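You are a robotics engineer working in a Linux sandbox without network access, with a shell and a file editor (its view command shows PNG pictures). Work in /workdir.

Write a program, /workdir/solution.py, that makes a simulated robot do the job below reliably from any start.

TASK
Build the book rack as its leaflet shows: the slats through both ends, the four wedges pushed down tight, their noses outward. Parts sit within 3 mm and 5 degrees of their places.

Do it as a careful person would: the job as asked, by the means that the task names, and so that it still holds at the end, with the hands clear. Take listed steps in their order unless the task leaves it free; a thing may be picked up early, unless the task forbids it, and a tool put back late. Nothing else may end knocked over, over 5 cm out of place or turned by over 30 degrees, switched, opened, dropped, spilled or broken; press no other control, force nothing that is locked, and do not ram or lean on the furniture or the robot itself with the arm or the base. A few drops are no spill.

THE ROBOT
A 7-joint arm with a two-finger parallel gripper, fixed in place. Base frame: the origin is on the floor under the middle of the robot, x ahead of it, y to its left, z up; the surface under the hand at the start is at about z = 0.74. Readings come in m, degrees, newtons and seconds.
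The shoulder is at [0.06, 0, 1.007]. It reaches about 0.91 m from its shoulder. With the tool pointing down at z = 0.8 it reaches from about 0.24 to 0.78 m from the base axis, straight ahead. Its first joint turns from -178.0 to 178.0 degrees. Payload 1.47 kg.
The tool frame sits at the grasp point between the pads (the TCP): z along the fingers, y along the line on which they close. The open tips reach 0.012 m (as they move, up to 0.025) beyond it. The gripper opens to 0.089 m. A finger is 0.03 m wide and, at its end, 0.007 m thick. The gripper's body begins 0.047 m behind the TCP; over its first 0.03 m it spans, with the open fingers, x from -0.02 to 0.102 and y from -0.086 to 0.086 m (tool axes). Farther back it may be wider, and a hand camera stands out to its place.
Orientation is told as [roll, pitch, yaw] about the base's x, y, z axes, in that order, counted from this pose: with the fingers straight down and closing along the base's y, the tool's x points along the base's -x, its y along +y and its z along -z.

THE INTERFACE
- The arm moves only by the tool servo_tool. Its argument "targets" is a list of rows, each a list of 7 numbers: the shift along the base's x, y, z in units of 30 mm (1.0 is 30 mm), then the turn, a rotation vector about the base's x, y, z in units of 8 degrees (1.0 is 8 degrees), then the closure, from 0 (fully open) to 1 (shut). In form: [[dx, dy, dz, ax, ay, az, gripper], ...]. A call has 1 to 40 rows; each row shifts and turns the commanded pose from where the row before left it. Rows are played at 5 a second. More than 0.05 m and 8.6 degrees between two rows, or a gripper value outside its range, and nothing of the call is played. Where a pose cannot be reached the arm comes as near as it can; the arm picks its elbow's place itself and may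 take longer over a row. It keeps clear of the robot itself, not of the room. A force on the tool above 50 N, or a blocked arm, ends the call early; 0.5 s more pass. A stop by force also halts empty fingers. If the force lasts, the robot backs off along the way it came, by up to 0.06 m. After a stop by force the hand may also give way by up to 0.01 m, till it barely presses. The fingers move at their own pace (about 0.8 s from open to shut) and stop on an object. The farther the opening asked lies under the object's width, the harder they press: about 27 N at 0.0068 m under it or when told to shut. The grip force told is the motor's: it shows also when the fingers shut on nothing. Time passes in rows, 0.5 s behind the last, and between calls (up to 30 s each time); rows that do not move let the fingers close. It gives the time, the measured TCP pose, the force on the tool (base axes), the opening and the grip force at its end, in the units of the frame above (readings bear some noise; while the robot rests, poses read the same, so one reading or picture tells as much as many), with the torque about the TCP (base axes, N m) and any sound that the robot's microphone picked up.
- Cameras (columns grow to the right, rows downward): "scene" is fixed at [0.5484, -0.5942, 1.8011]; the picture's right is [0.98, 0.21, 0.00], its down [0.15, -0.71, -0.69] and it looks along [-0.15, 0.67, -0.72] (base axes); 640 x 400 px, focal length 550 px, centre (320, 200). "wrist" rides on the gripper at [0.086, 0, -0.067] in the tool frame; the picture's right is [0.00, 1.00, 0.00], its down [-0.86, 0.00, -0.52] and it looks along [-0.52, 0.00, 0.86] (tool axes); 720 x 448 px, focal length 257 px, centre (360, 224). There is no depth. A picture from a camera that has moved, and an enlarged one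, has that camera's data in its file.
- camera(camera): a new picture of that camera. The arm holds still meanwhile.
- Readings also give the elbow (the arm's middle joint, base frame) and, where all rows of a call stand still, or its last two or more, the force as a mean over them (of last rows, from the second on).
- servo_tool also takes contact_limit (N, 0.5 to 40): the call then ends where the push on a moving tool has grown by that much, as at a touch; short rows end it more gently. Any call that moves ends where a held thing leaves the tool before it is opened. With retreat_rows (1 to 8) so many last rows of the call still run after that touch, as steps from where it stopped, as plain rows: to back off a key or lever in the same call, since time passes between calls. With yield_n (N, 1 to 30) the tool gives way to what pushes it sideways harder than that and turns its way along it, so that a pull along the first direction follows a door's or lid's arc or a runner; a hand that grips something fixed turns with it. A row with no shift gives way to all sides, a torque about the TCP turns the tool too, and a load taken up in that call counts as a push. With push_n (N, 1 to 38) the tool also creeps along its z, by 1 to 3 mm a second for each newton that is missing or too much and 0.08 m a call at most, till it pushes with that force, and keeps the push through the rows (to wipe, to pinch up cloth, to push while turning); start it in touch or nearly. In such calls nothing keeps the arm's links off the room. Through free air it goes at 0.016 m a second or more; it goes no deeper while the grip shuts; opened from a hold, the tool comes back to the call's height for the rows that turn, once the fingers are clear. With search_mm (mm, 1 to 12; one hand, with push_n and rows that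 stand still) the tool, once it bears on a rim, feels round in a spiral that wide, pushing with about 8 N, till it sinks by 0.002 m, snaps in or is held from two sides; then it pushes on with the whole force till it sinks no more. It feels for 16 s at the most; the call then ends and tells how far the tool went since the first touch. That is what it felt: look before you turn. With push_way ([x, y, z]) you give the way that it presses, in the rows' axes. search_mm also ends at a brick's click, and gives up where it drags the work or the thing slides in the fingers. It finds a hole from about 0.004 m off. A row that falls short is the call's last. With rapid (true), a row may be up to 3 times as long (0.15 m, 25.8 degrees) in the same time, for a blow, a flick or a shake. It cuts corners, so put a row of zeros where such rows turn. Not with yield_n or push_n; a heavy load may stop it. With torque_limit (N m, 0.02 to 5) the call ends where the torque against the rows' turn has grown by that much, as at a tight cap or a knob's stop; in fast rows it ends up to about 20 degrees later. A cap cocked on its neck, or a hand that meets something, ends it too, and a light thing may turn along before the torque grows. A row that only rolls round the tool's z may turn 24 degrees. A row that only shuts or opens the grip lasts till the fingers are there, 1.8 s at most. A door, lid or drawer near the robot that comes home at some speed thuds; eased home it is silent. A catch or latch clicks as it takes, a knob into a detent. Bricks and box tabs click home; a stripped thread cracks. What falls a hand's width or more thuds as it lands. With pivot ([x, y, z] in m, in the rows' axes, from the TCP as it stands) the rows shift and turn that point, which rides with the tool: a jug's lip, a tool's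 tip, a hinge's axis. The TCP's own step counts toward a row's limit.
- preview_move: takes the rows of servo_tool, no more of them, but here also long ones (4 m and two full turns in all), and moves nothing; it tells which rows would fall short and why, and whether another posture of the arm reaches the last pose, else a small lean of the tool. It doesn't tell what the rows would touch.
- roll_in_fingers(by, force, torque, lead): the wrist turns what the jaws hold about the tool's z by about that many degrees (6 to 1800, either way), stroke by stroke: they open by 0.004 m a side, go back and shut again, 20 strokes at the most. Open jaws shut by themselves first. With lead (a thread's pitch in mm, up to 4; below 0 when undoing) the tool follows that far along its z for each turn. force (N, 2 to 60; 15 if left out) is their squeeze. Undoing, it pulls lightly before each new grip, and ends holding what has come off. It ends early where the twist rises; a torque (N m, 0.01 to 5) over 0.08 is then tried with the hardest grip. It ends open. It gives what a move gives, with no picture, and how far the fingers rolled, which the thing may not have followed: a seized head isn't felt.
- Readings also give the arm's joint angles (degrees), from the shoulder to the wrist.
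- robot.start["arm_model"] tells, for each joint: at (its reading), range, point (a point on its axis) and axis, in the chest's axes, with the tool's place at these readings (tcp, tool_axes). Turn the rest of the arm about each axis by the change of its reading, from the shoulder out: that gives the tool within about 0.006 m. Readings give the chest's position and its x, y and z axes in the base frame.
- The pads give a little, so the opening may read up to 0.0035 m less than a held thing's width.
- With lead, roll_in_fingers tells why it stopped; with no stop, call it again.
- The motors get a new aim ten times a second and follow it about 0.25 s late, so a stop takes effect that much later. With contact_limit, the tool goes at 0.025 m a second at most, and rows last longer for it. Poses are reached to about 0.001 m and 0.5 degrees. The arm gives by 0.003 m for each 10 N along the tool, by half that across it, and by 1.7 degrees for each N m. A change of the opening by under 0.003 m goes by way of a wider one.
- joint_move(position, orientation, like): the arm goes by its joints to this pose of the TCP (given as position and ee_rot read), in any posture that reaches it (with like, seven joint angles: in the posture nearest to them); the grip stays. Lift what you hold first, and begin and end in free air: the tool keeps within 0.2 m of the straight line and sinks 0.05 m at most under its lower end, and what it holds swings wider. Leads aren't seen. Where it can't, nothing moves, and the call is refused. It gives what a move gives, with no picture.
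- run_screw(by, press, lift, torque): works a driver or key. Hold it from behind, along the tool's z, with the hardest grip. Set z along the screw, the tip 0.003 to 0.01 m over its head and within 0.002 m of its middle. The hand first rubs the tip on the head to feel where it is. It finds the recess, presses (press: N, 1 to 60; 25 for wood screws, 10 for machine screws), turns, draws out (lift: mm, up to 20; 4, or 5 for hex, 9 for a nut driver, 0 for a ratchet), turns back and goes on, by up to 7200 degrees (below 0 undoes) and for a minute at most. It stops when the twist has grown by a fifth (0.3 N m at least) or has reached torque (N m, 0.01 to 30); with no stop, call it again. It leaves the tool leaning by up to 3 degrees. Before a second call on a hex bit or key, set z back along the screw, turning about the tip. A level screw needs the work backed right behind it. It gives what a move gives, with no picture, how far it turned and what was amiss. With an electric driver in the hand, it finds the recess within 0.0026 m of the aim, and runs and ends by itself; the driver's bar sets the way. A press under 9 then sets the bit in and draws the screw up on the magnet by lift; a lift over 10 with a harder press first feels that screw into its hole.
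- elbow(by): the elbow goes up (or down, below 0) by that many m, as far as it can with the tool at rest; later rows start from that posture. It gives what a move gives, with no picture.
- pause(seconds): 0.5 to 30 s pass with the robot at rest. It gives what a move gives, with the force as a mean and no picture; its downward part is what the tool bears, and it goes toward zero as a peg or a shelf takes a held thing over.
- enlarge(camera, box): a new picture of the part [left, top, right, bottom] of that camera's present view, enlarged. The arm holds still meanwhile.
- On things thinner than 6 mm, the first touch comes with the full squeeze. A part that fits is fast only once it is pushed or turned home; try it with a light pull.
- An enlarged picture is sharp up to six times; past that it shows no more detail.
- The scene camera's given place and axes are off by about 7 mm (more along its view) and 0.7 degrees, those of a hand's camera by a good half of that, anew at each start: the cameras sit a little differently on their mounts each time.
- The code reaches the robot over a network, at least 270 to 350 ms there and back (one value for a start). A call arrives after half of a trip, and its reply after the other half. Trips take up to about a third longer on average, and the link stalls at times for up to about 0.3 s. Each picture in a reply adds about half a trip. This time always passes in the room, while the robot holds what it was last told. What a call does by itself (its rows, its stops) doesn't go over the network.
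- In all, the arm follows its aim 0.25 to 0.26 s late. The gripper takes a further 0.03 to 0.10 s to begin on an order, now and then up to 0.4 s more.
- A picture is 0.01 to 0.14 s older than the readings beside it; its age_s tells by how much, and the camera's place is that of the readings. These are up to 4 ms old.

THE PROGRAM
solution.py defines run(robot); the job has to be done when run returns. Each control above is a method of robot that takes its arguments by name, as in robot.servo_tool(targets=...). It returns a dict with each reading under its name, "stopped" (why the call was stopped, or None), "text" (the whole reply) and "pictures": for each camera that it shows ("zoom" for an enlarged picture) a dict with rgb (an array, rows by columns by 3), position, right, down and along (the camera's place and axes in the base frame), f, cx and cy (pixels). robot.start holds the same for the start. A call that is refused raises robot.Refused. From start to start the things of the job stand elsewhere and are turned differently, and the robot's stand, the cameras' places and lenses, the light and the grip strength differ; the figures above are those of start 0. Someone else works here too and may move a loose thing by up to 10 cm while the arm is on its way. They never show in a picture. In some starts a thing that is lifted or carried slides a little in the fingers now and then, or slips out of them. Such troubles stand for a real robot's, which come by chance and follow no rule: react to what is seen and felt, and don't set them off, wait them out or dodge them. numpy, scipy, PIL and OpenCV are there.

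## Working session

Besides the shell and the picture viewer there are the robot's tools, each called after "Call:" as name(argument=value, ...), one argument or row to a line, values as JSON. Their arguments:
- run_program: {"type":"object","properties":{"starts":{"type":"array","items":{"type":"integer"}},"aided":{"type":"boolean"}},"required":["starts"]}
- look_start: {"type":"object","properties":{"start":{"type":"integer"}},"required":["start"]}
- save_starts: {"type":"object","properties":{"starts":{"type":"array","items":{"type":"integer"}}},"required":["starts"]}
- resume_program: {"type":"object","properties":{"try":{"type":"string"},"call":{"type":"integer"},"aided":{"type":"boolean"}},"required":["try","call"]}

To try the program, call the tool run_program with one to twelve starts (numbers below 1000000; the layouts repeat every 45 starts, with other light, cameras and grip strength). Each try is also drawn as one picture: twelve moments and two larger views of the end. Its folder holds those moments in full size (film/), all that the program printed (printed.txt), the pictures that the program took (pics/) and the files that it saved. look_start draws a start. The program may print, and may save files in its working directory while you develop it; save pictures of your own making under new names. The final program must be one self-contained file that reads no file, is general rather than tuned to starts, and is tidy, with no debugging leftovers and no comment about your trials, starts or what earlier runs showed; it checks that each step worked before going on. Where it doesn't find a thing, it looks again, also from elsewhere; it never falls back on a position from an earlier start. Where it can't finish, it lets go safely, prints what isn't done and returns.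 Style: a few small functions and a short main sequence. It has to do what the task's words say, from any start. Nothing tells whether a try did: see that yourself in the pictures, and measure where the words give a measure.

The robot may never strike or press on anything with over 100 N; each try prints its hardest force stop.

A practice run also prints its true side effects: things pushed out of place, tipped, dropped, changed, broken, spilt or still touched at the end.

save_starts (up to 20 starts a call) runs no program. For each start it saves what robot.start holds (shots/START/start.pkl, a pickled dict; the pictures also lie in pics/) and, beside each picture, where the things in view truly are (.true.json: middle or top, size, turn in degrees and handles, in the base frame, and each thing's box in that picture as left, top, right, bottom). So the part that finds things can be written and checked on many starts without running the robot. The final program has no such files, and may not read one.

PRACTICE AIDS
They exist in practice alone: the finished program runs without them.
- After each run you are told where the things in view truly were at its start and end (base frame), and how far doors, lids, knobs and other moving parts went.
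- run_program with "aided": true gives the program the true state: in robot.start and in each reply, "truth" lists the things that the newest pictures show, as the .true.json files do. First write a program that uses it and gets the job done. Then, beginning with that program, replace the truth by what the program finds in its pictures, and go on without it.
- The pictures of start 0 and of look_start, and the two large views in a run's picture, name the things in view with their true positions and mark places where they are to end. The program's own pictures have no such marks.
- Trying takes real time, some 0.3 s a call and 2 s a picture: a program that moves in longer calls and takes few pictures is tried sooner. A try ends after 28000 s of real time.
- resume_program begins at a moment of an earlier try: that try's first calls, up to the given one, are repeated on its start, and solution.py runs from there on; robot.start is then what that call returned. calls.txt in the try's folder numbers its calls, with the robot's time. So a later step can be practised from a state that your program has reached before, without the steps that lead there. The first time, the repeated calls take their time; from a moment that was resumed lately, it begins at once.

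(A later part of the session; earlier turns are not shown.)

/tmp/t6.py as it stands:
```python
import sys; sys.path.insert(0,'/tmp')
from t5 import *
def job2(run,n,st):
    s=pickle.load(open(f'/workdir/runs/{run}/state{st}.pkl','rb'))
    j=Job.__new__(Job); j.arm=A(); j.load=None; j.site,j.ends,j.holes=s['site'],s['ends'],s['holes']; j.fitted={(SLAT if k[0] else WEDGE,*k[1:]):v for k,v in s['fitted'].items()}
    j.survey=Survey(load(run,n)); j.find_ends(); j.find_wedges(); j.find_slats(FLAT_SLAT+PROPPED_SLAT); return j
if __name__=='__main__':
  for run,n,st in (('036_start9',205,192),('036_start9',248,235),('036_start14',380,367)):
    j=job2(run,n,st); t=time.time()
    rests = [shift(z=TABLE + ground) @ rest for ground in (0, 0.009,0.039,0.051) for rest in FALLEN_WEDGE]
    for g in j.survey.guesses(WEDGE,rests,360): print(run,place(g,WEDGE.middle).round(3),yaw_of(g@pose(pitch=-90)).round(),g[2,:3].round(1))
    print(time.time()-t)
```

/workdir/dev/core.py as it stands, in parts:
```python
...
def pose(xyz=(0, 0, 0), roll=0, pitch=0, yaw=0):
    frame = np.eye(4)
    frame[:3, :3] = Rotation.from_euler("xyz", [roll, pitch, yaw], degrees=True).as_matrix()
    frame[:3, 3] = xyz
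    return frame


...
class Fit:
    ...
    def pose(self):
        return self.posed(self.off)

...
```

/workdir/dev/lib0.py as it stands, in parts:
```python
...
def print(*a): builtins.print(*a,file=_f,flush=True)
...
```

View /tmp/m.png

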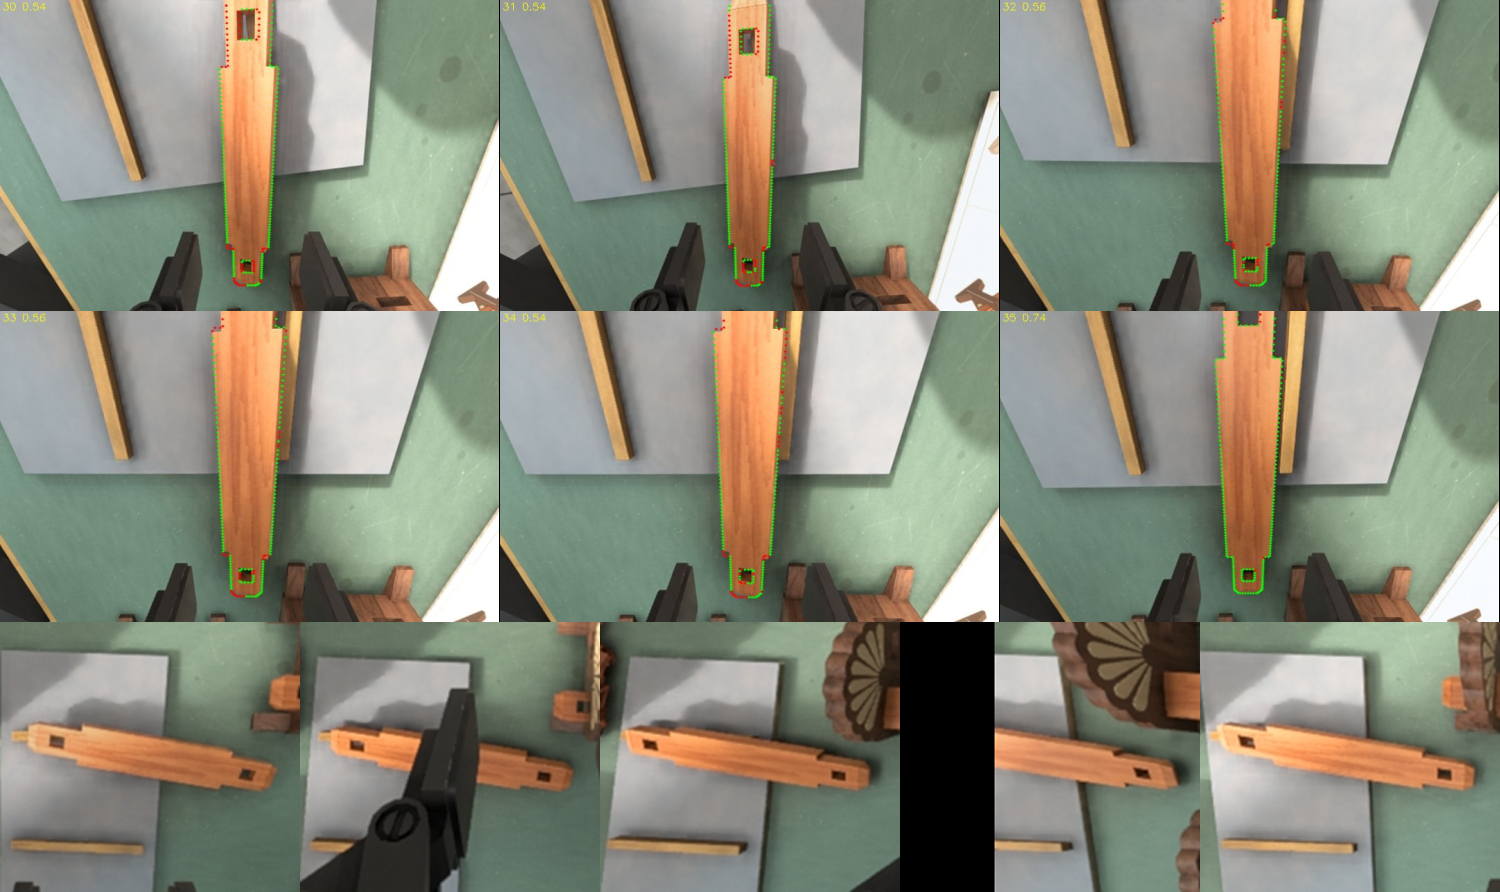

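```bash
cat > /tmp/t15.py <<'E'
import sys; sys.path.insert(0,'/tmp')
from t8 import *
def last(run,p,n): return max(k for k in (int(re.findall(r'(\d+)\.pkl',f)[0]) for f in glob.glob(f'/workdir/runs/{run}/{p}*.pkl')) if k<n)
def f(a):
    run,n=a; j=job2(run,n,last(run,'state',n)); out=[]
    for s in j.slats:
        th=[t for t in j.survey.things if t[1] is not s and t[0] not in (RAILS,SLAT_BOARD)]
        fs=[Fit(SLAT,s@pose(roll=r),j.survey.views,[2,2,3,sp,1,1],blockers=th) for r,sp in ((0,1),(-17,5),(17,5),(0,10))]
        out.append(' '.join('%.2f/%.0f'%(x.score,np.degrees(np.arcsin(x.pose[2,1]))) for x in fs))
    return run+' %d  '%n+'  |  '.join(out)
from multiprocessing import Pool
cs=[('049_start104',n) for n in (151,176,199,224,251,274)]
for s in (102,103,105,106,108,141):
    run='049_start%d'%s; cs.append((run,sorted(int(re.findall(r'(\d+)\.pkl',f)[0]) for f in glob.glob(f'/workdir/runs/{run}/survey*.pkl'))[2]))
for r in Pool(2).map(f,cs): print(r)
E
cd /tmp; time python3 t15.py
```

```text
049_start104 151  0.55/1 0.63/-20 0.52/14 0.54/8
049_start104 176  0.57/-0 0.61/-19 0.54/8 0.57/-3
049_start104 199  0.58/-1 0.63/-17 0.58/1 0.63/-17
049_start104 224  0.54/1 0.60/-17 0.52/10 0.63/-17
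049_start104 251  0.54/0 0.59/-16 0.56/8 0.57/3
049_start104 274  0.65/-0 0.65/-2 0.63/3 0.65/0
049_start102 65  0.64/-0 0.64/-1 0.58/28 0.64/-0  |  0.59/-1 0.58/-2 0.59/-1 0.58/-1
049_start103 66  0.69/-1 0.69/-4 0.69/-0 0.69/-1  |  0.65/-1 0.66/-5 0.64/2 0.65/-6
049_start105 66  0.70/3 0.70/3 0.70/4 0.70/4  |  0.65/-0 0.66/-0 0.65/0 0.65/-0
049_start106 69  0.61/2 0.62/2 0.61/6 0.62/3  |  0.61/-0 0.62/-1 0.47/20 0.61/-0
049_start108 65  0.75/-1 0.75/-1 0.75/-1 0.75/-1  |  0.78/-1 0.78/-1 0.78/-1 0.78/-1
049_start141 67  0.78/-1 0.77/-2 0.78/-1 0.78/-1  |  0.77/0 0.77/-0 0.77/0 0.77/0
real	1m28.673s
user	2m50.962s
sys	0m1.095s
```

```bash
cd /workdir; ls; ls dev; wc -l dev/p*.py dev/core.py; cat solution.py
```

```text
dev
mont.py
pics
runs
shots
solution.py
start0
__pycache__
build.py
core.py
exp.py
hooks.py
lens.pkl
lib0.py
meas.py
p1_shapes.py
p2_vision.py
p3_arm.py
p4_survey.py
p5_plan.py
p6_hand.py
p7_job.py
stub.py
stub_drop.py
sub.py
tabcal.pkl
tabcal.py
viz.py
   269 dev/p1_shapes.py
   219 dev/p2_vision.py
   196 dev/p3_arm.py
   138 dev/p4_survey.py
   139 dev/p5_plan.py
   270 dev/p6_hand.py
   543 dev/p7_job.py
  1774 dev/core.py
  3548 total
import sys; sys.path.insert(0,'/workdir/dev')
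import hooks
def run(robot):
    hooks.drops(hooks.WEDGE,int(abs(robot.start['pictures']['scene']['position'][0])*1e5)); hooks.go(robot)
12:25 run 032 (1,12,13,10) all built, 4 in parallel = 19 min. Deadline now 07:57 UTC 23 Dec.
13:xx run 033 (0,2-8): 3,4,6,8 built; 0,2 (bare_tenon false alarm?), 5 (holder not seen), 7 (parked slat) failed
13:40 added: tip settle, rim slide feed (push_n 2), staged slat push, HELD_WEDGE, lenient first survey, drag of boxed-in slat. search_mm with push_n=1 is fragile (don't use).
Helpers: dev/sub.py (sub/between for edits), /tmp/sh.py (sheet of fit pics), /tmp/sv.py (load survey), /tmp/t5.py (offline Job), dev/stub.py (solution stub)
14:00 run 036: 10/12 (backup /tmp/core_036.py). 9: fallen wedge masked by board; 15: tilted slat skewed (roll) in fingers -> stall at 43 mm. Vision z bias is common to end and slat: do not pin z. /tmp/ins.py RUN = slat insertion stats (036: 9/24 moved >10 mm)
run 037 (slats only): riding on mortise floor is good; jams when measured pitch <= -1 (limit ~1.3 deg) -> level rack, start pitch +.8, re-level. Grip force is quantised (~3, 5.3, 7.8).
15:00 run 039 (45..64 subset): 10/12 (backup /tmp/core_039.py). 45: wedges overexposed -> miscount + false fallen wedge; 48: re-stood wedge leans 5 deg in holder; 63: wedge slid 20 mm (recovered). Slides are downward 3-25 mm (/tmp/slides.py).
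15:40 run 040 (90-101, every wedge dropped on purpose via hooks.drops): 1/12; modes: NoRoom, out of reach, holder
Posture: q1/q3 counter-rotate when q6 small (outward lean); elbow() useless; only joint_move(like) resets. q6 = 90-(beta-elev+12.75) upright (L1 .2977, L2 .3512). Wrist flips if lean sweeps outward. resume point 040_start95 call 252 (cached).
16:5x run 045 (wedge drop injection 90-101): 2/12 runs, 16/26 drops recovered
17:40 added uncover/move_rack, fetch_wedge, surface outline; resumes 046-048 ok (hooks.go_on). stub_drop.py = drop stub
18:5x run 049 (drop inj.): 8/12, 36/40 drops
```

```bash
cd /workdir/dev; cat p7_job.py
```

```text
# ---------------------------------------------------------------- the job

ATTEMPTS = 7
SPAN = 2 * (END_HALF + SHOULDER)    # from one end's middle to the other's
TIGHT = 0.0338                      # how far a tight wedge stands out above its tenon
TENON = SLAT.corners[SLAT.corners[:, 0] > 0.06]
VIEWPOINTS = [(-0.3, 0.44, 22), (-0.15, 0.58, 35), (0.15, 0.58, 35), (0.3, 0.44, 22), (0, 0.44, 22)]
FLAT_SLAT = [shift(z=height) for height in (0.007, 0.017, 0.027)]
PROPPED_SLAT = [shift(z=0.043), pose((0, 0, 0.03), pitch=-9), pose((0, 0, 0.03), pitch=9)]
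FALLEN_WEDGE = [pose((0.027, -side * 0.0085, 0.0059), pitch=90) @ pose(yaw=side * 90) for side in (-1, 1)] + [
    pose((0.027, 0, 0), pitch=-90, yaw=180), pose((0.025, 0, 0.0263), pitch=75)]
LIFTING_PLACES = [(90, 0), (270, 0)] + list(itertools.product((0, 180), (0.018, 0, -0.018)))
NEARBY = np.moveaxis(np.mgrid[-60:60:2.5, -60:60:2.5, -35:35:2.5], 0, -1) * MM


def seat(end, side):
    """The pose of a slat that is home in that end, with its x through the mortise."""
    return end @ shift(END_HALF + SHOULDER, side * MORTISE_Y, MORTISE_Z) @ pose(yaw=180)


def turned_in(slat, out, yaw, pitch=0):
    """A slat that is so far from home, turned about the place where it goes through the end."""
    pivot = shift(SHOULDER + out)
    return slat @ pivot @ pose(yaw=yaw, pitch=pitch) @ inv(pivot)


def wedge_in(end, side, top=TIGHT, out=0.0):
    """The pose of a wedge whose top is so far above that tenon and whose back is so far from the end."""
    return seat(end, side) @ shift(SHOULDER + 2 * END_HALF + out, 0, SLAT_HALF + top)


def over_hole(end, side, slat):
    """The pose of a wedge whose tip is just above the middle of what shows of the slat's hole."""
    wall = place(inv(wedge_in(end, side, 0)) @ slat, (HOLE_OUTER, 0, SLAT_HALF))
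    if wall[0] < 0.009:
        raise Trouble("the tenon is not far enough through")
    return wedge_in(end, side, 0) @ shift(max((wall[0] - 0.0107) / 2, 0.3 * MM), wall[1], wall[2] + WEDGE_LENGTH + 0.004)


def bare_tenon(view, slat):
    """How much of a slat's tenon still shows between its shoulder and the end; 0 where that can't be seen."""
    xs = np.arange(0.07, 0.133, 0.25 * MM)
    points = place(slat, [[(x, y * MM, SLAT_HALF) for x in xs] for y in (-12, -10, -8, 8, 10, 12)])
    colour = log_colour(view.sample(cv2.GaussianBlur(np.float32(view.rgb), (0, 0), 1), points).mean(0))
    darkening = (colour[:-6] - colour[6:]) @ (1.5, 0, -0.5) * view.shows(points[0])[6:]
    return xs[3 + darkening.argmax()] - SHOULDER if darkening.max() > 0.5 else 0.0


def cream_body(views, centre, things):
    """The largest lump of points near a place that have the wedges' colour in every view that shows them."""
    points = centre + NEARBY.reshape(-1, 3)
    shown = np.array([view.shows(points, things) for view in views])
    cream = [view.likeness(log_colour(view.colours_at(points)), CREAM) > 0.4 for view in views]
    inside = (cream | ~shown).all(0) & (shown.sum(0) > 1) & (points[:, 2] > TABLE)
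    for shape, frame in things:
        if shape in (END, WEDGE):
            inside[inside] = shape.gap(place(inv(frame), points[inside])) > 0.004
    lumps = ndimage.label(ndimage.binary_opening(inside.reshape(NEARBY.shape[:3])))[0].ravel()
    return points[lumps == 1 + np.bincount(lumps, minlength=2)[1:].argmax()]


def bedded(wedge):
    """The pose near that one in which a wedge lies flat on the table or on a board, or None."""
    for ground, rest in itertools.product((0, 0.009), FALLEN_WEDGE):
        flat = pose((0, 0, TABLE + ground), yaw=heading(wedge)) @ rest
        flat[:2, 3] += place(wedge - flat, WEDGE.middle)[:2]
        if norm(place(wedge - flat, WEDGE.corners), axis=1).max() < 0.004:
            return flat
    return None


def ways_to_lie(points):
    """Poses in which a wedge lies along those points; none where they are too few to be one."""
    if len(points) < 200:
        return
    middle = points.mean(0)
    along = np.linalg.eigh(np.cov(points.T))[1][:, -1]
    for (x, y, z), roll in itertools.product((along, -along), (0, 90, 180, 270)):
        turn = pose(middle, pitch=np.degrees(np.arccos(z)), yaw=np.degrees(np.arctan2(y, x)))
        yield turn @ pose(yaw=roll) @ pose(-WEDGE.middle)


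class Job(Hand):
    """What is known of the parts, and the leaflet's steps. A step may be taken again after a trouble."""

    def __init__(self, robot):
        super().__init__(robot)
        self.site = self.holder = None
        self.ends = []          # the first end comes first once there is a site
        self.slats, self.wedges = [], []    # those that wait
        self.holes = {y: pose((-0.0073, y, 0.035), pitch=-0.7) for y in HOLDER_HOLES}    # how a wedge stands in each
        self.fitted = {}        # by (shape, end, side): the pose in the first end's frame
        self.parts = {}         # the same in the base frame

    @property
    def rack(self):
        return self.ends[0]

    def joined(self, within=0.03):
        """Whether the second end is on the slats, so near its home."""
        return norm(place(inv(self.rack), self.ends[1][:3, 3]) - (SPAN, 0, 0)) < within

    def note(self, key, frame):
        self.fitted[key], self.parts[key] = inv(self.rack) @ frame, frame

    def count(self, shape):
        return sum(key[0] is shape for key in self.fitted)

    @property
    def wedge_astray(self):
        return len(self.wedges) + self.count(WEDGE) < 4

    # ---- finding the parts

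    def look_around(self, attempt):
        """Survey the table, from other places at each attempt, and find every part."""
        arm, views = self.arm, []
        arm.set_opening(0.04)
        stray = arc((0, 0), 0.03 * (attempt > 0), [100 * attempt])[0]
        for u, v, pitch in VIEWPOINTS:
            goal = tool_pose(place(pose(yaw=-45), (u + stray[0], v + stray[1], LOOKOUT)), -135, pitch)
            if not views:
                arm.swing(goal)
            arm.move(goal, 0.23, rest=2)
            views.append(arm.wide_view())
        arm.lens.tint = table_tint(views[-1].rgb)
        self.survey = Survey(views)
        self.find_ends()
        try:
            self.find_wedges()
            self.find_slats(FLAT_SLAT + PROPPED_SLAT * (attempt > 0))
        except Trouble:
            if arm.lens.calibrated:
                raise

    def find_ends(self):
        ends = [self.survey.find(END, [shift(z=0.004)], [4, 4, 4, 3, 3, 4], self.ends) for _ in range(2)]
        if self.ends:
            ends = min((ends, ends[::-1]), key=lambda pair: np.sqrt(norm(np.subtract(pair, self.ends)[:, :3, 3], axis=1)).sum())
        if self.site is not None:
            ends[0][:], ends[1][:] = (facing_like(end, way) for end, way in zip(ends, both_ways(self.site)))
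        for end in ends:
            if end[2, 2] > np.cos(np.radians(1.5)):
                end[:] = levelled(end)
        self.ends = ends
        self.parts = {key: self.survey.add(key[0], self.rack @ local) for key, local in self.fitted.items()}

    def find_wedges(self):
        survey = self.survey
        holder = survey.find(HOLDER, [shift(z=0.0397)], [3, 6, 1, 0.3, 0.3, 3])
        holder[:] = min(both_ways(holder), key=lambda frame: survey.bare[cells(place(frame, WEDGE_BOARD.cloud))].mean())
        survey.add(WEDGE_BOARD, holder.copy())
        self.holder, wedges = holder, [levelled(holder) @ local for local in self.holes.values()]
        self.wedges = [survey.add(WEDGE, wedge) for wedge in wedges if survey.likeness(WEDGE_HEAD, wedge) > 0.4]

    def find_slats(self, rests):
        self.slats = [self.survey.find(SLAT, rests, [6, 4, 4, 1, 3, 3]) for _ in range(2 - self.count(SLAT))]
        with contextlib.suppress(Trouble):
            self.survey.add(RAILS, self.survey.find(SLAT_BOARD, [shift()], [5, 5, 1, 0.3, 0.3, 3]))

    def find_fallen_wedge(self):
        rests = [shift(z=TABLE + ground) @ rest for ground in (0, 0.012, 0.045) for rest in FALLEN_WEDGE]
        for guess in self.survey.guesses(WEDGE, rests, 360, 0.045, 180):
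            with contextlib.suppress(NotFound):
                return self.study_wedge(place(guess, WEDGE.middle))
        raise NotFound("a wedge is not to be seen")

    def study_wedge(self, centre):
        """Look at a place from three sides; returns the pose of the wedge that lies there."""
        views, things = [], self.survey.things
        self.arm.set_opening(0.04)
        for turn, down, pitch in ((-90, 60, 0), (0, 60, 0), (90, 85, 25)):
            self.inspect(centre, 0.23, turn, down, pitch)
            views.append(self.arm.close_view(centre + block(0.05, 0.05, -0.02, 0.02)))
        fits = [Fit(WEDGE, guess, views, [3, 3, 3, 5, 5, 10], guess @ pose(WEDGE.middle), things)
                for guess in ways_to_lie(cream_body(views, centre, things))]
        fit = best_fit(fits, least=0.5, enough=1)
        if fit is None:
            raise NotFound("a wedge is not where it was")
        return self.survey.add(WEDGE, fit.pose)

    def calibrate(self):
        """Learn how the wrist camera sits by looking at an end from five sides."""
        end, views = min(self.ends, key=lambda end: norm(end[:2, 3] - 0.35)), []
        for turn, down, pitch, distance in ((-110, 55, -10, 0.33), (-110, 80, 20, 0.23), (0, 60, 0, 0.3),
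                                            (110, 85, 25, 0.23), (110, 50, -15, 0.33)):
            self.inspect(place(end, (0, 0, 0.06)), distance, turn, down, pitch)
            views.append(self.arm.close_view(place(end, END.corners * 1.15)))
        blockers = self.others(end)
        for spreads, turn, needed in (((5, 8, 11), 2, 3), ((1, 3, 6), 0.5, 4), ((0.5,), 0.3, 4)):
            fits = [best_fit((Fit(END, end, [view], [spread] * 3 + [turn] * 3, blockers=blockers) for spread in spreads),
                             least=0.4, enough=0.5) for view in views]
            fits = [fit for fit in fits if fit]
            if len(fits) < needed:
                self.arm.lens.error = np.eye(4)
                raise Trouble("an end is not where it was")
            end = calibrate(self.arm.lens, fits)
        self.arm.lens.calibrated = True

    # ---- the first end

    def park(self, shape, frame, site=None):
        """Put an end or a slat down on a level place off the site, and correct its pose in place."""
        grip = END_GRIP if shape is END else SLAT_GRIP
        goal = choose_parking(self.survey, shape, frame, shift(z=-shape.corners[:, 2].min()), [grip.tool()], site)
        self.pick(shape, frame, grip, both_ways(goal))
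        self.put(goal)

    def clear_site(self, site, slats):
        """Put aside the second end and those slats where they are in the way."""
        for shape, frame in [(END, self.ends[1])] + [(SLAT, slat) for slat in slats]:
            if in_the_way(shape, frame, site):
                self.park(shape, frame, site)

    def drift(self):
        """How far the rack, once built on the first end as it stands, would be from its site."""
        return norm(place(self.rack - self.site, FLOOR), axis=1).max()

    def stand_first_end(self):
        if self.site is not None and self.drift() < 0.012:
            return
        for slat in self.slats:
            with contextlib.suppress(NoRoom):
                self.free(slat)
        self.site = choose_site(self.survey, self.ends, self.slats)
        self.ends.sort(key=lambda end: gap_to(END, end)[cells(place(self.site, ROOM))].min())
        self.clear_site(self.site, self.slats)
        self.pick(END, self.rack, END_GRIP, both_ways(self.site))
        self.put(self.site)
        self.arm.rise(0.02, rest=2)
        self.sight(END, self.rack, [2, 2, 1, 1, 1, 2])

    def move_rack(self, goal, lift):
        """Lift the unfinished rack by its first end, set it down at the goal and find the parts anew."""
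        self.pick(END, self.rack, END_GRIP)
        self.engaged, goal = True, facing_like(goal, self.rack)
        self.arm.rise(lift, 0.03)
        self.arm.move(shift(z=lift) @ goal @ inv(self.held), 0.04)
        self.lower(goal)
        self.release(END_GRIP.hover)
        self.look_around(0)

    def straighten_rack(self):
        """Move the unfinished rack back to its site where it is far from it and the way is free."""
        loose = [(END, self.ends[1])] * (not self.joined()) + [(SLAT, slat) for slat in self.slats]
        if not self.fitted or self.wedge_astray or any(in_the_way(*part, self.site) for part in loose):
            return
        if self.drift() > 0.025:
            with contextlib.suppress(NoRoom):
                self.move_rack(self.site, 0.005 + 0.02 * self.joined())

    def uncover(self, wedge):
        """Move the rack away from a wedge that lies under it or hard by it."""
        built = [(END, end) for end in self.ends[:1 + self.joined()]] + [(key[0], part) for key, part in self.parts.items()]
        points = np.concatenate([place(frame, shape.outline(0.012)) for shape, frame in built])
        heights, options = grown(self.survey.heights([frame for _, frame in built]), 0.008), []
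        for length, angle in itertools.product((0.04, 0.06, 0.08, 0.1, 0.12), range(0, 360, 15)):
            step = np.r_[arc((0, 0), length, [angle])[0], 0]
            bumps = min(clearance(heights, points + way) for way in (step, step / 2 + (0, 0, 0.015))) < -0.003
            room = norm((points + step - place(wedge, WEDGE.middle))[:, :2], axis=1) - 0.3 * (points[:, 2] - TABLE)
            reach = max(strain(pose(step) @ way @ END_GRIP.tool()).clip(max=50) for way in both_ways(self.rack))
            options.append((200 * (bumps or not self.survey.table[cells(points + step)].all())
                            + 10 * crowding(room.min(), 0.06) + reach + 10 * length, tuple(step)))
        cost, step = min(options)
        if cost > 100:
            raise NoRoom("the hand cannot get at a wedge")
        self.move_rack(pose(step) @ self.rack, 0.02 + 0.01 * self.joined())

    # ---- the slats

    def started_slat(self, side):
        """The slat, if any, whose tip is in that mortise already."""
        home = seat(self.rack, side)
        for slat in self.slats:
            slat[:] = facing_like(slat, home)
            tip = place(inv(home) @ slat, (SLAT_TIP, 0, 0))
            if SHOULDER < tip[0] < SLAT_TIP + 0.01 and norm(tip[1:]) < 0.015:
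                return slat
        return None

    def fit_slat(self, side):
        slat = self.started_slat(side)
        if slat is None:
            if not self.fitted:
                self.stand_first_end()
            out = self.bring_slat(side)
        else:
            out = -(inv(seat(self.rack, side)) @ slat)[0, 3]
            self.pick(SLAT, slat, STARTED_SLAT_GRIP)
        start = turned_in(seat(self.rack, side) @ shift(-out), out, 0.6 * side, 0.8)
        self.arm.go(shift(z=-0.3 * MM) @ start @ inv(self.held), (2, 0.4, 0.4), place(self.held, (SLAT_TIP - 0.01, 0, 0)))
        self.push_slat(side, out)
        slat = self.release(0.1)
        self.rack[:2] = levelled(slat @ inv(seat(np.eye(4), side)))[:2]
        self.travel(tool_pose(place(self.rack, (0.03, 0, 0.2)), yaw_of(self.rack) + 180, 10))
        self.sight(END, self.rack, [3, 3, 0.2, 0.1, 0.1, 2])
        self.sight(SLAT, slat, [2, 1, 2, 0.5, 2, 1])
        miss = place(inv(seat(self.rack, side)) @ slat, (SHOULDER, 0, 0)) - (SHOULDER, 0, 0)
        if (np.abs(miss) > (0.0025, 0.005, 0.005)).any():
            raise Trouble("the slat is not home")
        self.note((SLAT, 0, side), slat)

    def bring_slat(self, side):
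        """Fetch a slat and hold it before a mortise; returns how far it has to go."""
        goals = [seat(self.rack, side) @ shift(-0.08)]
        slat, *rest = sorted(self.slats, key=lambda slat: gap_to(SLAT, slat)[cells(place(self.rack, PATH))].min()
                             + (self.choose_grip(slat, SLAT_GRIP, goals)[0] > 100))
        self.clear_site(self.rack, [])
        with contextlib.suppress(NoRoom):
            self.clear_site(self.rack, rest)
            if not lies_flat(slat):
                self.park(SLAT, slat)
        self.pick(SLAT, slat, SLAT_GRIP, goals)
        self.carry(seat(self.rack, side) @ shift(-0.085, -0.03 * side, 0.06) @ pose(pitch=-8))
        self.sight(END, self.rack, [3, 3, 0.2, 0.1, 0.1, 2])
        before = seat(self.rack, side) @ shift(-0.075)
        self.arm.move(shift(z=0.035) @ before @ inv(self.held), 0.1)
        self.arm.move(before @ inv(self.held), 0.1, rest=2)
        self.sight_load()
        return 0.06

    def push_slat(self, side, out):
        """Push the lightly held slat home by stages, sinking a little so that it bears on the end and does not lift it.

        A slat that jams turns the end, and comes free by turning along.
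        """
        arm, self.engaged = self.arm, True
        for _ in range(6):
            step = out + 0.003 if out < 0.02 else max(out - 0.028, 0.013)
            arm.move(arm.aim @ self.held @ shift(step, 0, -0.015 * step) @ inv(self.held), 0.03, rest=1)
            self.sight_load()
            expected = out - step
            out = max(bare_tenon(arm.close_view(place(self.carried, TENON)), self.carried), expected)
            if out < 0.003:
                return
            if out > 0.04:
                arm.move(arm.aim @ self.held @ shift(-0.03) @ inv(self.held), 0.03)
                self.engaged = False
                raise Trouble("the slat does not go into its mortise")
            jammed, droop = out > expected + 0.006, np.degrees(self.carried[2, 0])
            if jammed or droop > 0.5:
                arm.move(turned_in(arm.aim @ self.held, out, 1.8 * side * jammed, droop + 0.4) @ inv(self.held), 0.03)

    # ---- the wedges

    def fit_wedge(self, which, side):
        wedge = self.seen_wedge(which, side)
        if wedge is None:
            self.fetch_wedge(which, side)
            wedge = self.insert_wedge(which, side)
        self.note((WEDGE, which, side), wedge)
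        self.press(wedge, wedge_in(self.ends[which], side))

    def seen_wedge(self, which, side):
        """Look at a tenon from above; returns the pose of its wedge, or None where it has none."""
        end, key = self.ends[which], (WEDGE, which, side)
        if self.fitted.pop(key, None) is not None:
            self.survey.remove(self.parts.pop(key))
        self.arm.set_opening(0.04)
        self.travel(wedge_in(end, side, 0.095) @ WEDGE_GRIP.tool())
        self.sight(END, end, [2, 2, 0.2, 0.1, 0.3, 1])
        view = self.arm.close_view(place(wedge_in(end, side, TIGHT + 0.01), WEDGE.corners))
        fit = best_fit((Fit(WEDGE_HEAD, wedge_in(end, side, top), [view], [1, 1, 3, 1, 2, 1])
                        for top in (TIGHT, TIGHT + 0.01, TIGHT + 0.02)), least=0.42, enough=0.5)
        return self.survey.add(WEDGE, fit.pose) if fit else None

    def lifting_grip(self, wedge):
        """The handiest grip from above on a fallen wedge, after its cost."""
        options = []
        for (yaw, along), pitch, height in itertools.product(LIFTING_PLACES, (0, -25, 25), (2 * MM, 6 * MM)):
            grip = fallen_grip(wedge, pitch, yaw, along, height)
            options.append((self.choose_grip(wedge, grip, [])[0] + 300 * height + 2 * (yaw % 180 > 0), grip))
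        return min(options, key=lambda option: option[0])

    def park_wedge(self, wedge):
        """Lay a fallen wedge down where the leaning hand can get at it; returns its new pose."""
        cost, grip = self.lifting_grip(wedge)
        if cost > 100:
            raise NoRoom("the hand cannot get at a wedge")
        rest = pose(yaw=-heading(wedge)) @ wedge
        rest[:3, 3] -= [*place(rest, WEDGE.middle)[:2], place(rest, WEDGE.corners)[:, 2].min()]
        tools = [grip.tool(pitch=grip.pitches[0]), fallen_grip(wedge, 45, height=3 * MM).tool(pitch=45)]
        goal = choose_parking(self.survey, WEDGE, wedge, rest, tools, self.rack)
        self.pick(WEDGE, wedge, grip)
        self.survey.remove(self.put(goal))
        return self.study_wedge(place(wedge, WEDGE.middle))

    def lay_ready(self, wedge):
        """The pose of a fallen wedge once it lies flat where the leaning hand can get at it."""
        for _ in range(4):
            flat = bedded(wedge)
            if flat is not None:
                wedge[:] = flat
                if self.choose_grip(wedge, fallen_grip(wedge, 45), [])[0] < 100:
                    return wedge
            wedge = self.park_wedge(wedge)
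        raise Trouble("a wedge does not come to lie flat")

    def retrieve_wedge(self):
        """Pick a fallen wedge up with the hand leaning, and stand it in the holder."""
        wedge = self.find_fallen_wedge()
        if wedge[2, 2] > 0.9:
            return self.wedges.append(wedge)
        if self.lifting_grip(wedge)[0] > 100:
            self.uncover(wedge)
            wedge = self.find_fallen_wedge()
        wedge = self.lay_ready(wedge)
        self.inspect(self.holder[:3, 3], 0.25, 0, 70, 10)
        self.sight(HOLDER, self.holder, [1, 2, 0.5, 0.2, 0.2, 1], least=0.25)
        grip, cost, stands = fallen_grip(wedge, 45), self.tightness(0.04, wedge), []
        for y, yaw in itertools.product(HOLDER_HOLES, (0, 90, 180, 270)):
            stand = levelled(self.holder) @ pose((0, y, 0.035), yaw=yaw) @ shift(-0.0058)
            if all(norm((stand - other)[:3, 3]) > 0.03 for other in self.wedges):
                again = min(cost(stand @ WEDGE_GRIP.tool(roll=roll)) for roll in (0, -9, 9))
                stands.append((cost(stand @ shift(z=0.011) @ grip.tool(pitch=45)) + again, y, yaw, stand))
        _, y, yaw, stand = min(stands)
        self.pick(WEDGE, wedge, grip)
        stand = self.stow(stand)
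        self.holes[y] = pose((0, y, 0.043 if yaw % 180 else 0.035), yaw=yaw) @ shift(-0.0068)
        stand[:] = levelled(self.holder) @ self.holes[y]
        self.wedges.append(stand)

    def fetch_wedge(self, which, side):
        """Take a wedge out of the holder, after standing there the one that is astray."""
        for _ in range(2):
            if self.wedge_astray:
                self.retrieve_wedge()
                self.straighten_rack()
            goals = [wedge_in(self.ends[which], side)]
            self.wedges.sort(key=lambda wedge: self.choose_grip(wedge, WEDGE_GRIP, goals)[0] + radius(wedge[:3, 3]))
            wedge = self.wedges.pop(0)
            with contextlib.suppress(NotFound):
                return self.pick(WEDGE, wedge, WEDGE_GRIP, goals)
            self.survey.remove(wedge)
        raise NotFound("a wedge is not where it was")

    def insert_wedge(self, which, side):
        arm, end, slat = self.arm, self.ends[which], self.parts[SLAT, 0, -side if which else side]
        self.carry(wedge_in(end, side, WEDGE_LENGTH + 0.04, 0.03))
        self.sight(END, end, [2, 2, 0.2, 0.1, 0.3, 1])
        slat[:] = seat(end, side)
        self.sight(SLAT, slat, [1.5, 0.5, 0.3, 0.3, 1, 0.5], view=arm.close_view(place(slat, TENON)),
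                   about=slat @ shift(0.1))
        arm.move(over_hole(end, side, slat) @ inv(self.held), 0.06, rest=2)
        gripped = self.held
        for outwards in np.array([0, 0, 1]) * MM:
            self.held = gripped
            view = arm.close_view(place(self.carried, np.r_[WEDGE.corners, WEDGE.corners - (0, 0, 0.015)]))
            self.sight_load(view)
            with contextlib.suppress(Trouble):
                self.sight(SLAT, slat, [1, 1, 0.3, 0.3, 1, 0.5], view=view, about=slat @ shift(0.1))
            if self.feed(over_hole(end, side, slat) @ shift(outwards)):
                self.engaged = True
                way = (inv(end) @ (wedge_in(end, side, WEDGE_LENGTH - 0.024, 0.4 * MM) - self.carried))[:3, 3]
                arm.move(pose(end[:3, :3] @ (way * (1, 0, 1))) @ arm.aim, 0.02, contact_limit=4)
                return self.release(0.04)
        raise Trouble("the wedge does not go into its hole")

    def press(self, wedge, home):
        """Push a wedge down with the shut fingertips until it is home and bears."""
        arm, tool = self.arm, home @ tool_pose((NOSE_GRIP, (inv(home) @ wedge)[1, 3], 0.0241), 180)
        arm.set_opening(0)
        arm.move(shift(z=max((wedge - home)[2, 3], 0) + 0.003) @ tool, 0.06)
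        for force in (1, 1, 1.3, 1.6, 2, 2.5, 3, 5, 8):
            arm.play([arm.aim] * 14, push_n=force)
            proud = (arm.tool - tool)[2, 3]
            if proud < -0.004 or (proud < 0.001 and arm.reading["mean force"][2] > 0.5):
                break
        arm.rise(0.05)
        if abs(proud) > 0.003:
            raise Trouble("the wedge does not sit as it should")

    def tighten(self):
        for which, side in itertools.product((0, 1), (-1, 1)):
            self.fit_wedge(which, side)

    # ---- the second end

    def fit_second_end(self):
        arm, home = self.arm, self.rack @ shift(SPAN) @ pose(yaw=180)
        started = (np.abs(untwist(inv(home @ shift(-0.025)) @ self.ends[1])) < [0.03, 0.008, 0.008, 5, 5, 8]).all()
        stations = [home @ pose((-0.11, 0, 0.016), pitch=lean) for lean in (0, -6, 6)]
        self.pick(END, self.ends[1], END_GRIP, [] if started else [way for pair in map(both_ways, stations) for way in pair])
        self.turn_for(home)
        if not started:
            home = self.bring_second_end(home, min(stations, key=lambda station: strain(station @ inv(self.held))))
        self.leave(0.022)
        self.sight(END, self.ends[1], [1.5, 2, 0.3, 0.3, 0.3, 1], view=arm.wide_view())
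        off = (inv(home) @ self.ends[1])[:3, 3]
        if abs(off[1]) > 0.003 and not started:
            raise Trouble("the second end is not in line with the slats")
        arm.rise(MM)
        arm.move(pose((0.006 - off[0]) * home[:3, 0]) @ arm.aim, 0.03)
        self.ends[1][:] = home @ shift(0.003)
        arm.set_opening(0.04)
        arm.rise(0.08)
        self.inspect(place(self.rack, (SPAN / 2, 0, 0.06)), 0.3, wrap(2 * (yaw_of(self.rack) + 90 - bearing(home[:3, 3]))) / 2, 75, 15)
        view = arm.wide_view()
        for end in self.ends:
            self.sight(END, end, [3, 2, 0.3, 0.3, 1, 2], view=view)
        if not self.joined(0.004):
            raise Trouble("the second end is not home")

    def bring_second_end(self, home, station):
        """Stand the held end before the tenons; returns its home, corrected by where they point."""
        self.carry(station)
        view, slats = self.arm.wide_view(), [self.parts[SLAT, 0, side] for side in (-1, 1)]
        for slat in slats:
            slat[:] = facing_like(slat, home)
            self.sight(SLAT, slat, [2, 2, 1, 0.3, 1, 1], view=view)
        home = home @ shift(*np.mean([place(inv(home) @ slat, (-SHOULDER - END_HALF, 0, 0))[:2] for slat in slats], axis=0))
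        self.engaged = True
        self.arm.move(station @ inv(self.held), 0.1)
        self.arm.move(home @ shift(-0.061, 0, 0.014) @ inv(self.held), 0.06)
        self.lower(home @ shift(-0.061))
        return home


def run(robot):
    job = Job(robot)
    steps = [("finding the parts", job.calibrate), ("the first end", job.stand_first_end),
             ("the first slat", job.fit_slat, -1), ("the second slat", job.fit_slat, 1),
             ("the first wedge", job.fit_wedge, 0, -1), ("the second wedge", job.fit_wedge, 0, 1),
             ("the second end", job.fit_second_end),
             ("the third wedge", job.fit_wedge, 1, -1), ("the fourth wedge", job.fit_wedge, 1, 1),
             ("tightening the wedges", job.tighten)]
    for done, (name, step, *details) in enumerate(steps):
        for attempt in range(ATTEMPTS):
            try:
                job.look_around(attempt)
                job.straighten_rack()
                step(*details)
                break
            except Trouble as trouble:
                print(f"{name}: {trouble}")
                job.let_go(trouble)
        else:
            print("Not done:", ", ".join(step[0] for step in steps[done:]))
            return
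    job.arm.rise(0.1)
    print("The rack is built.")
```

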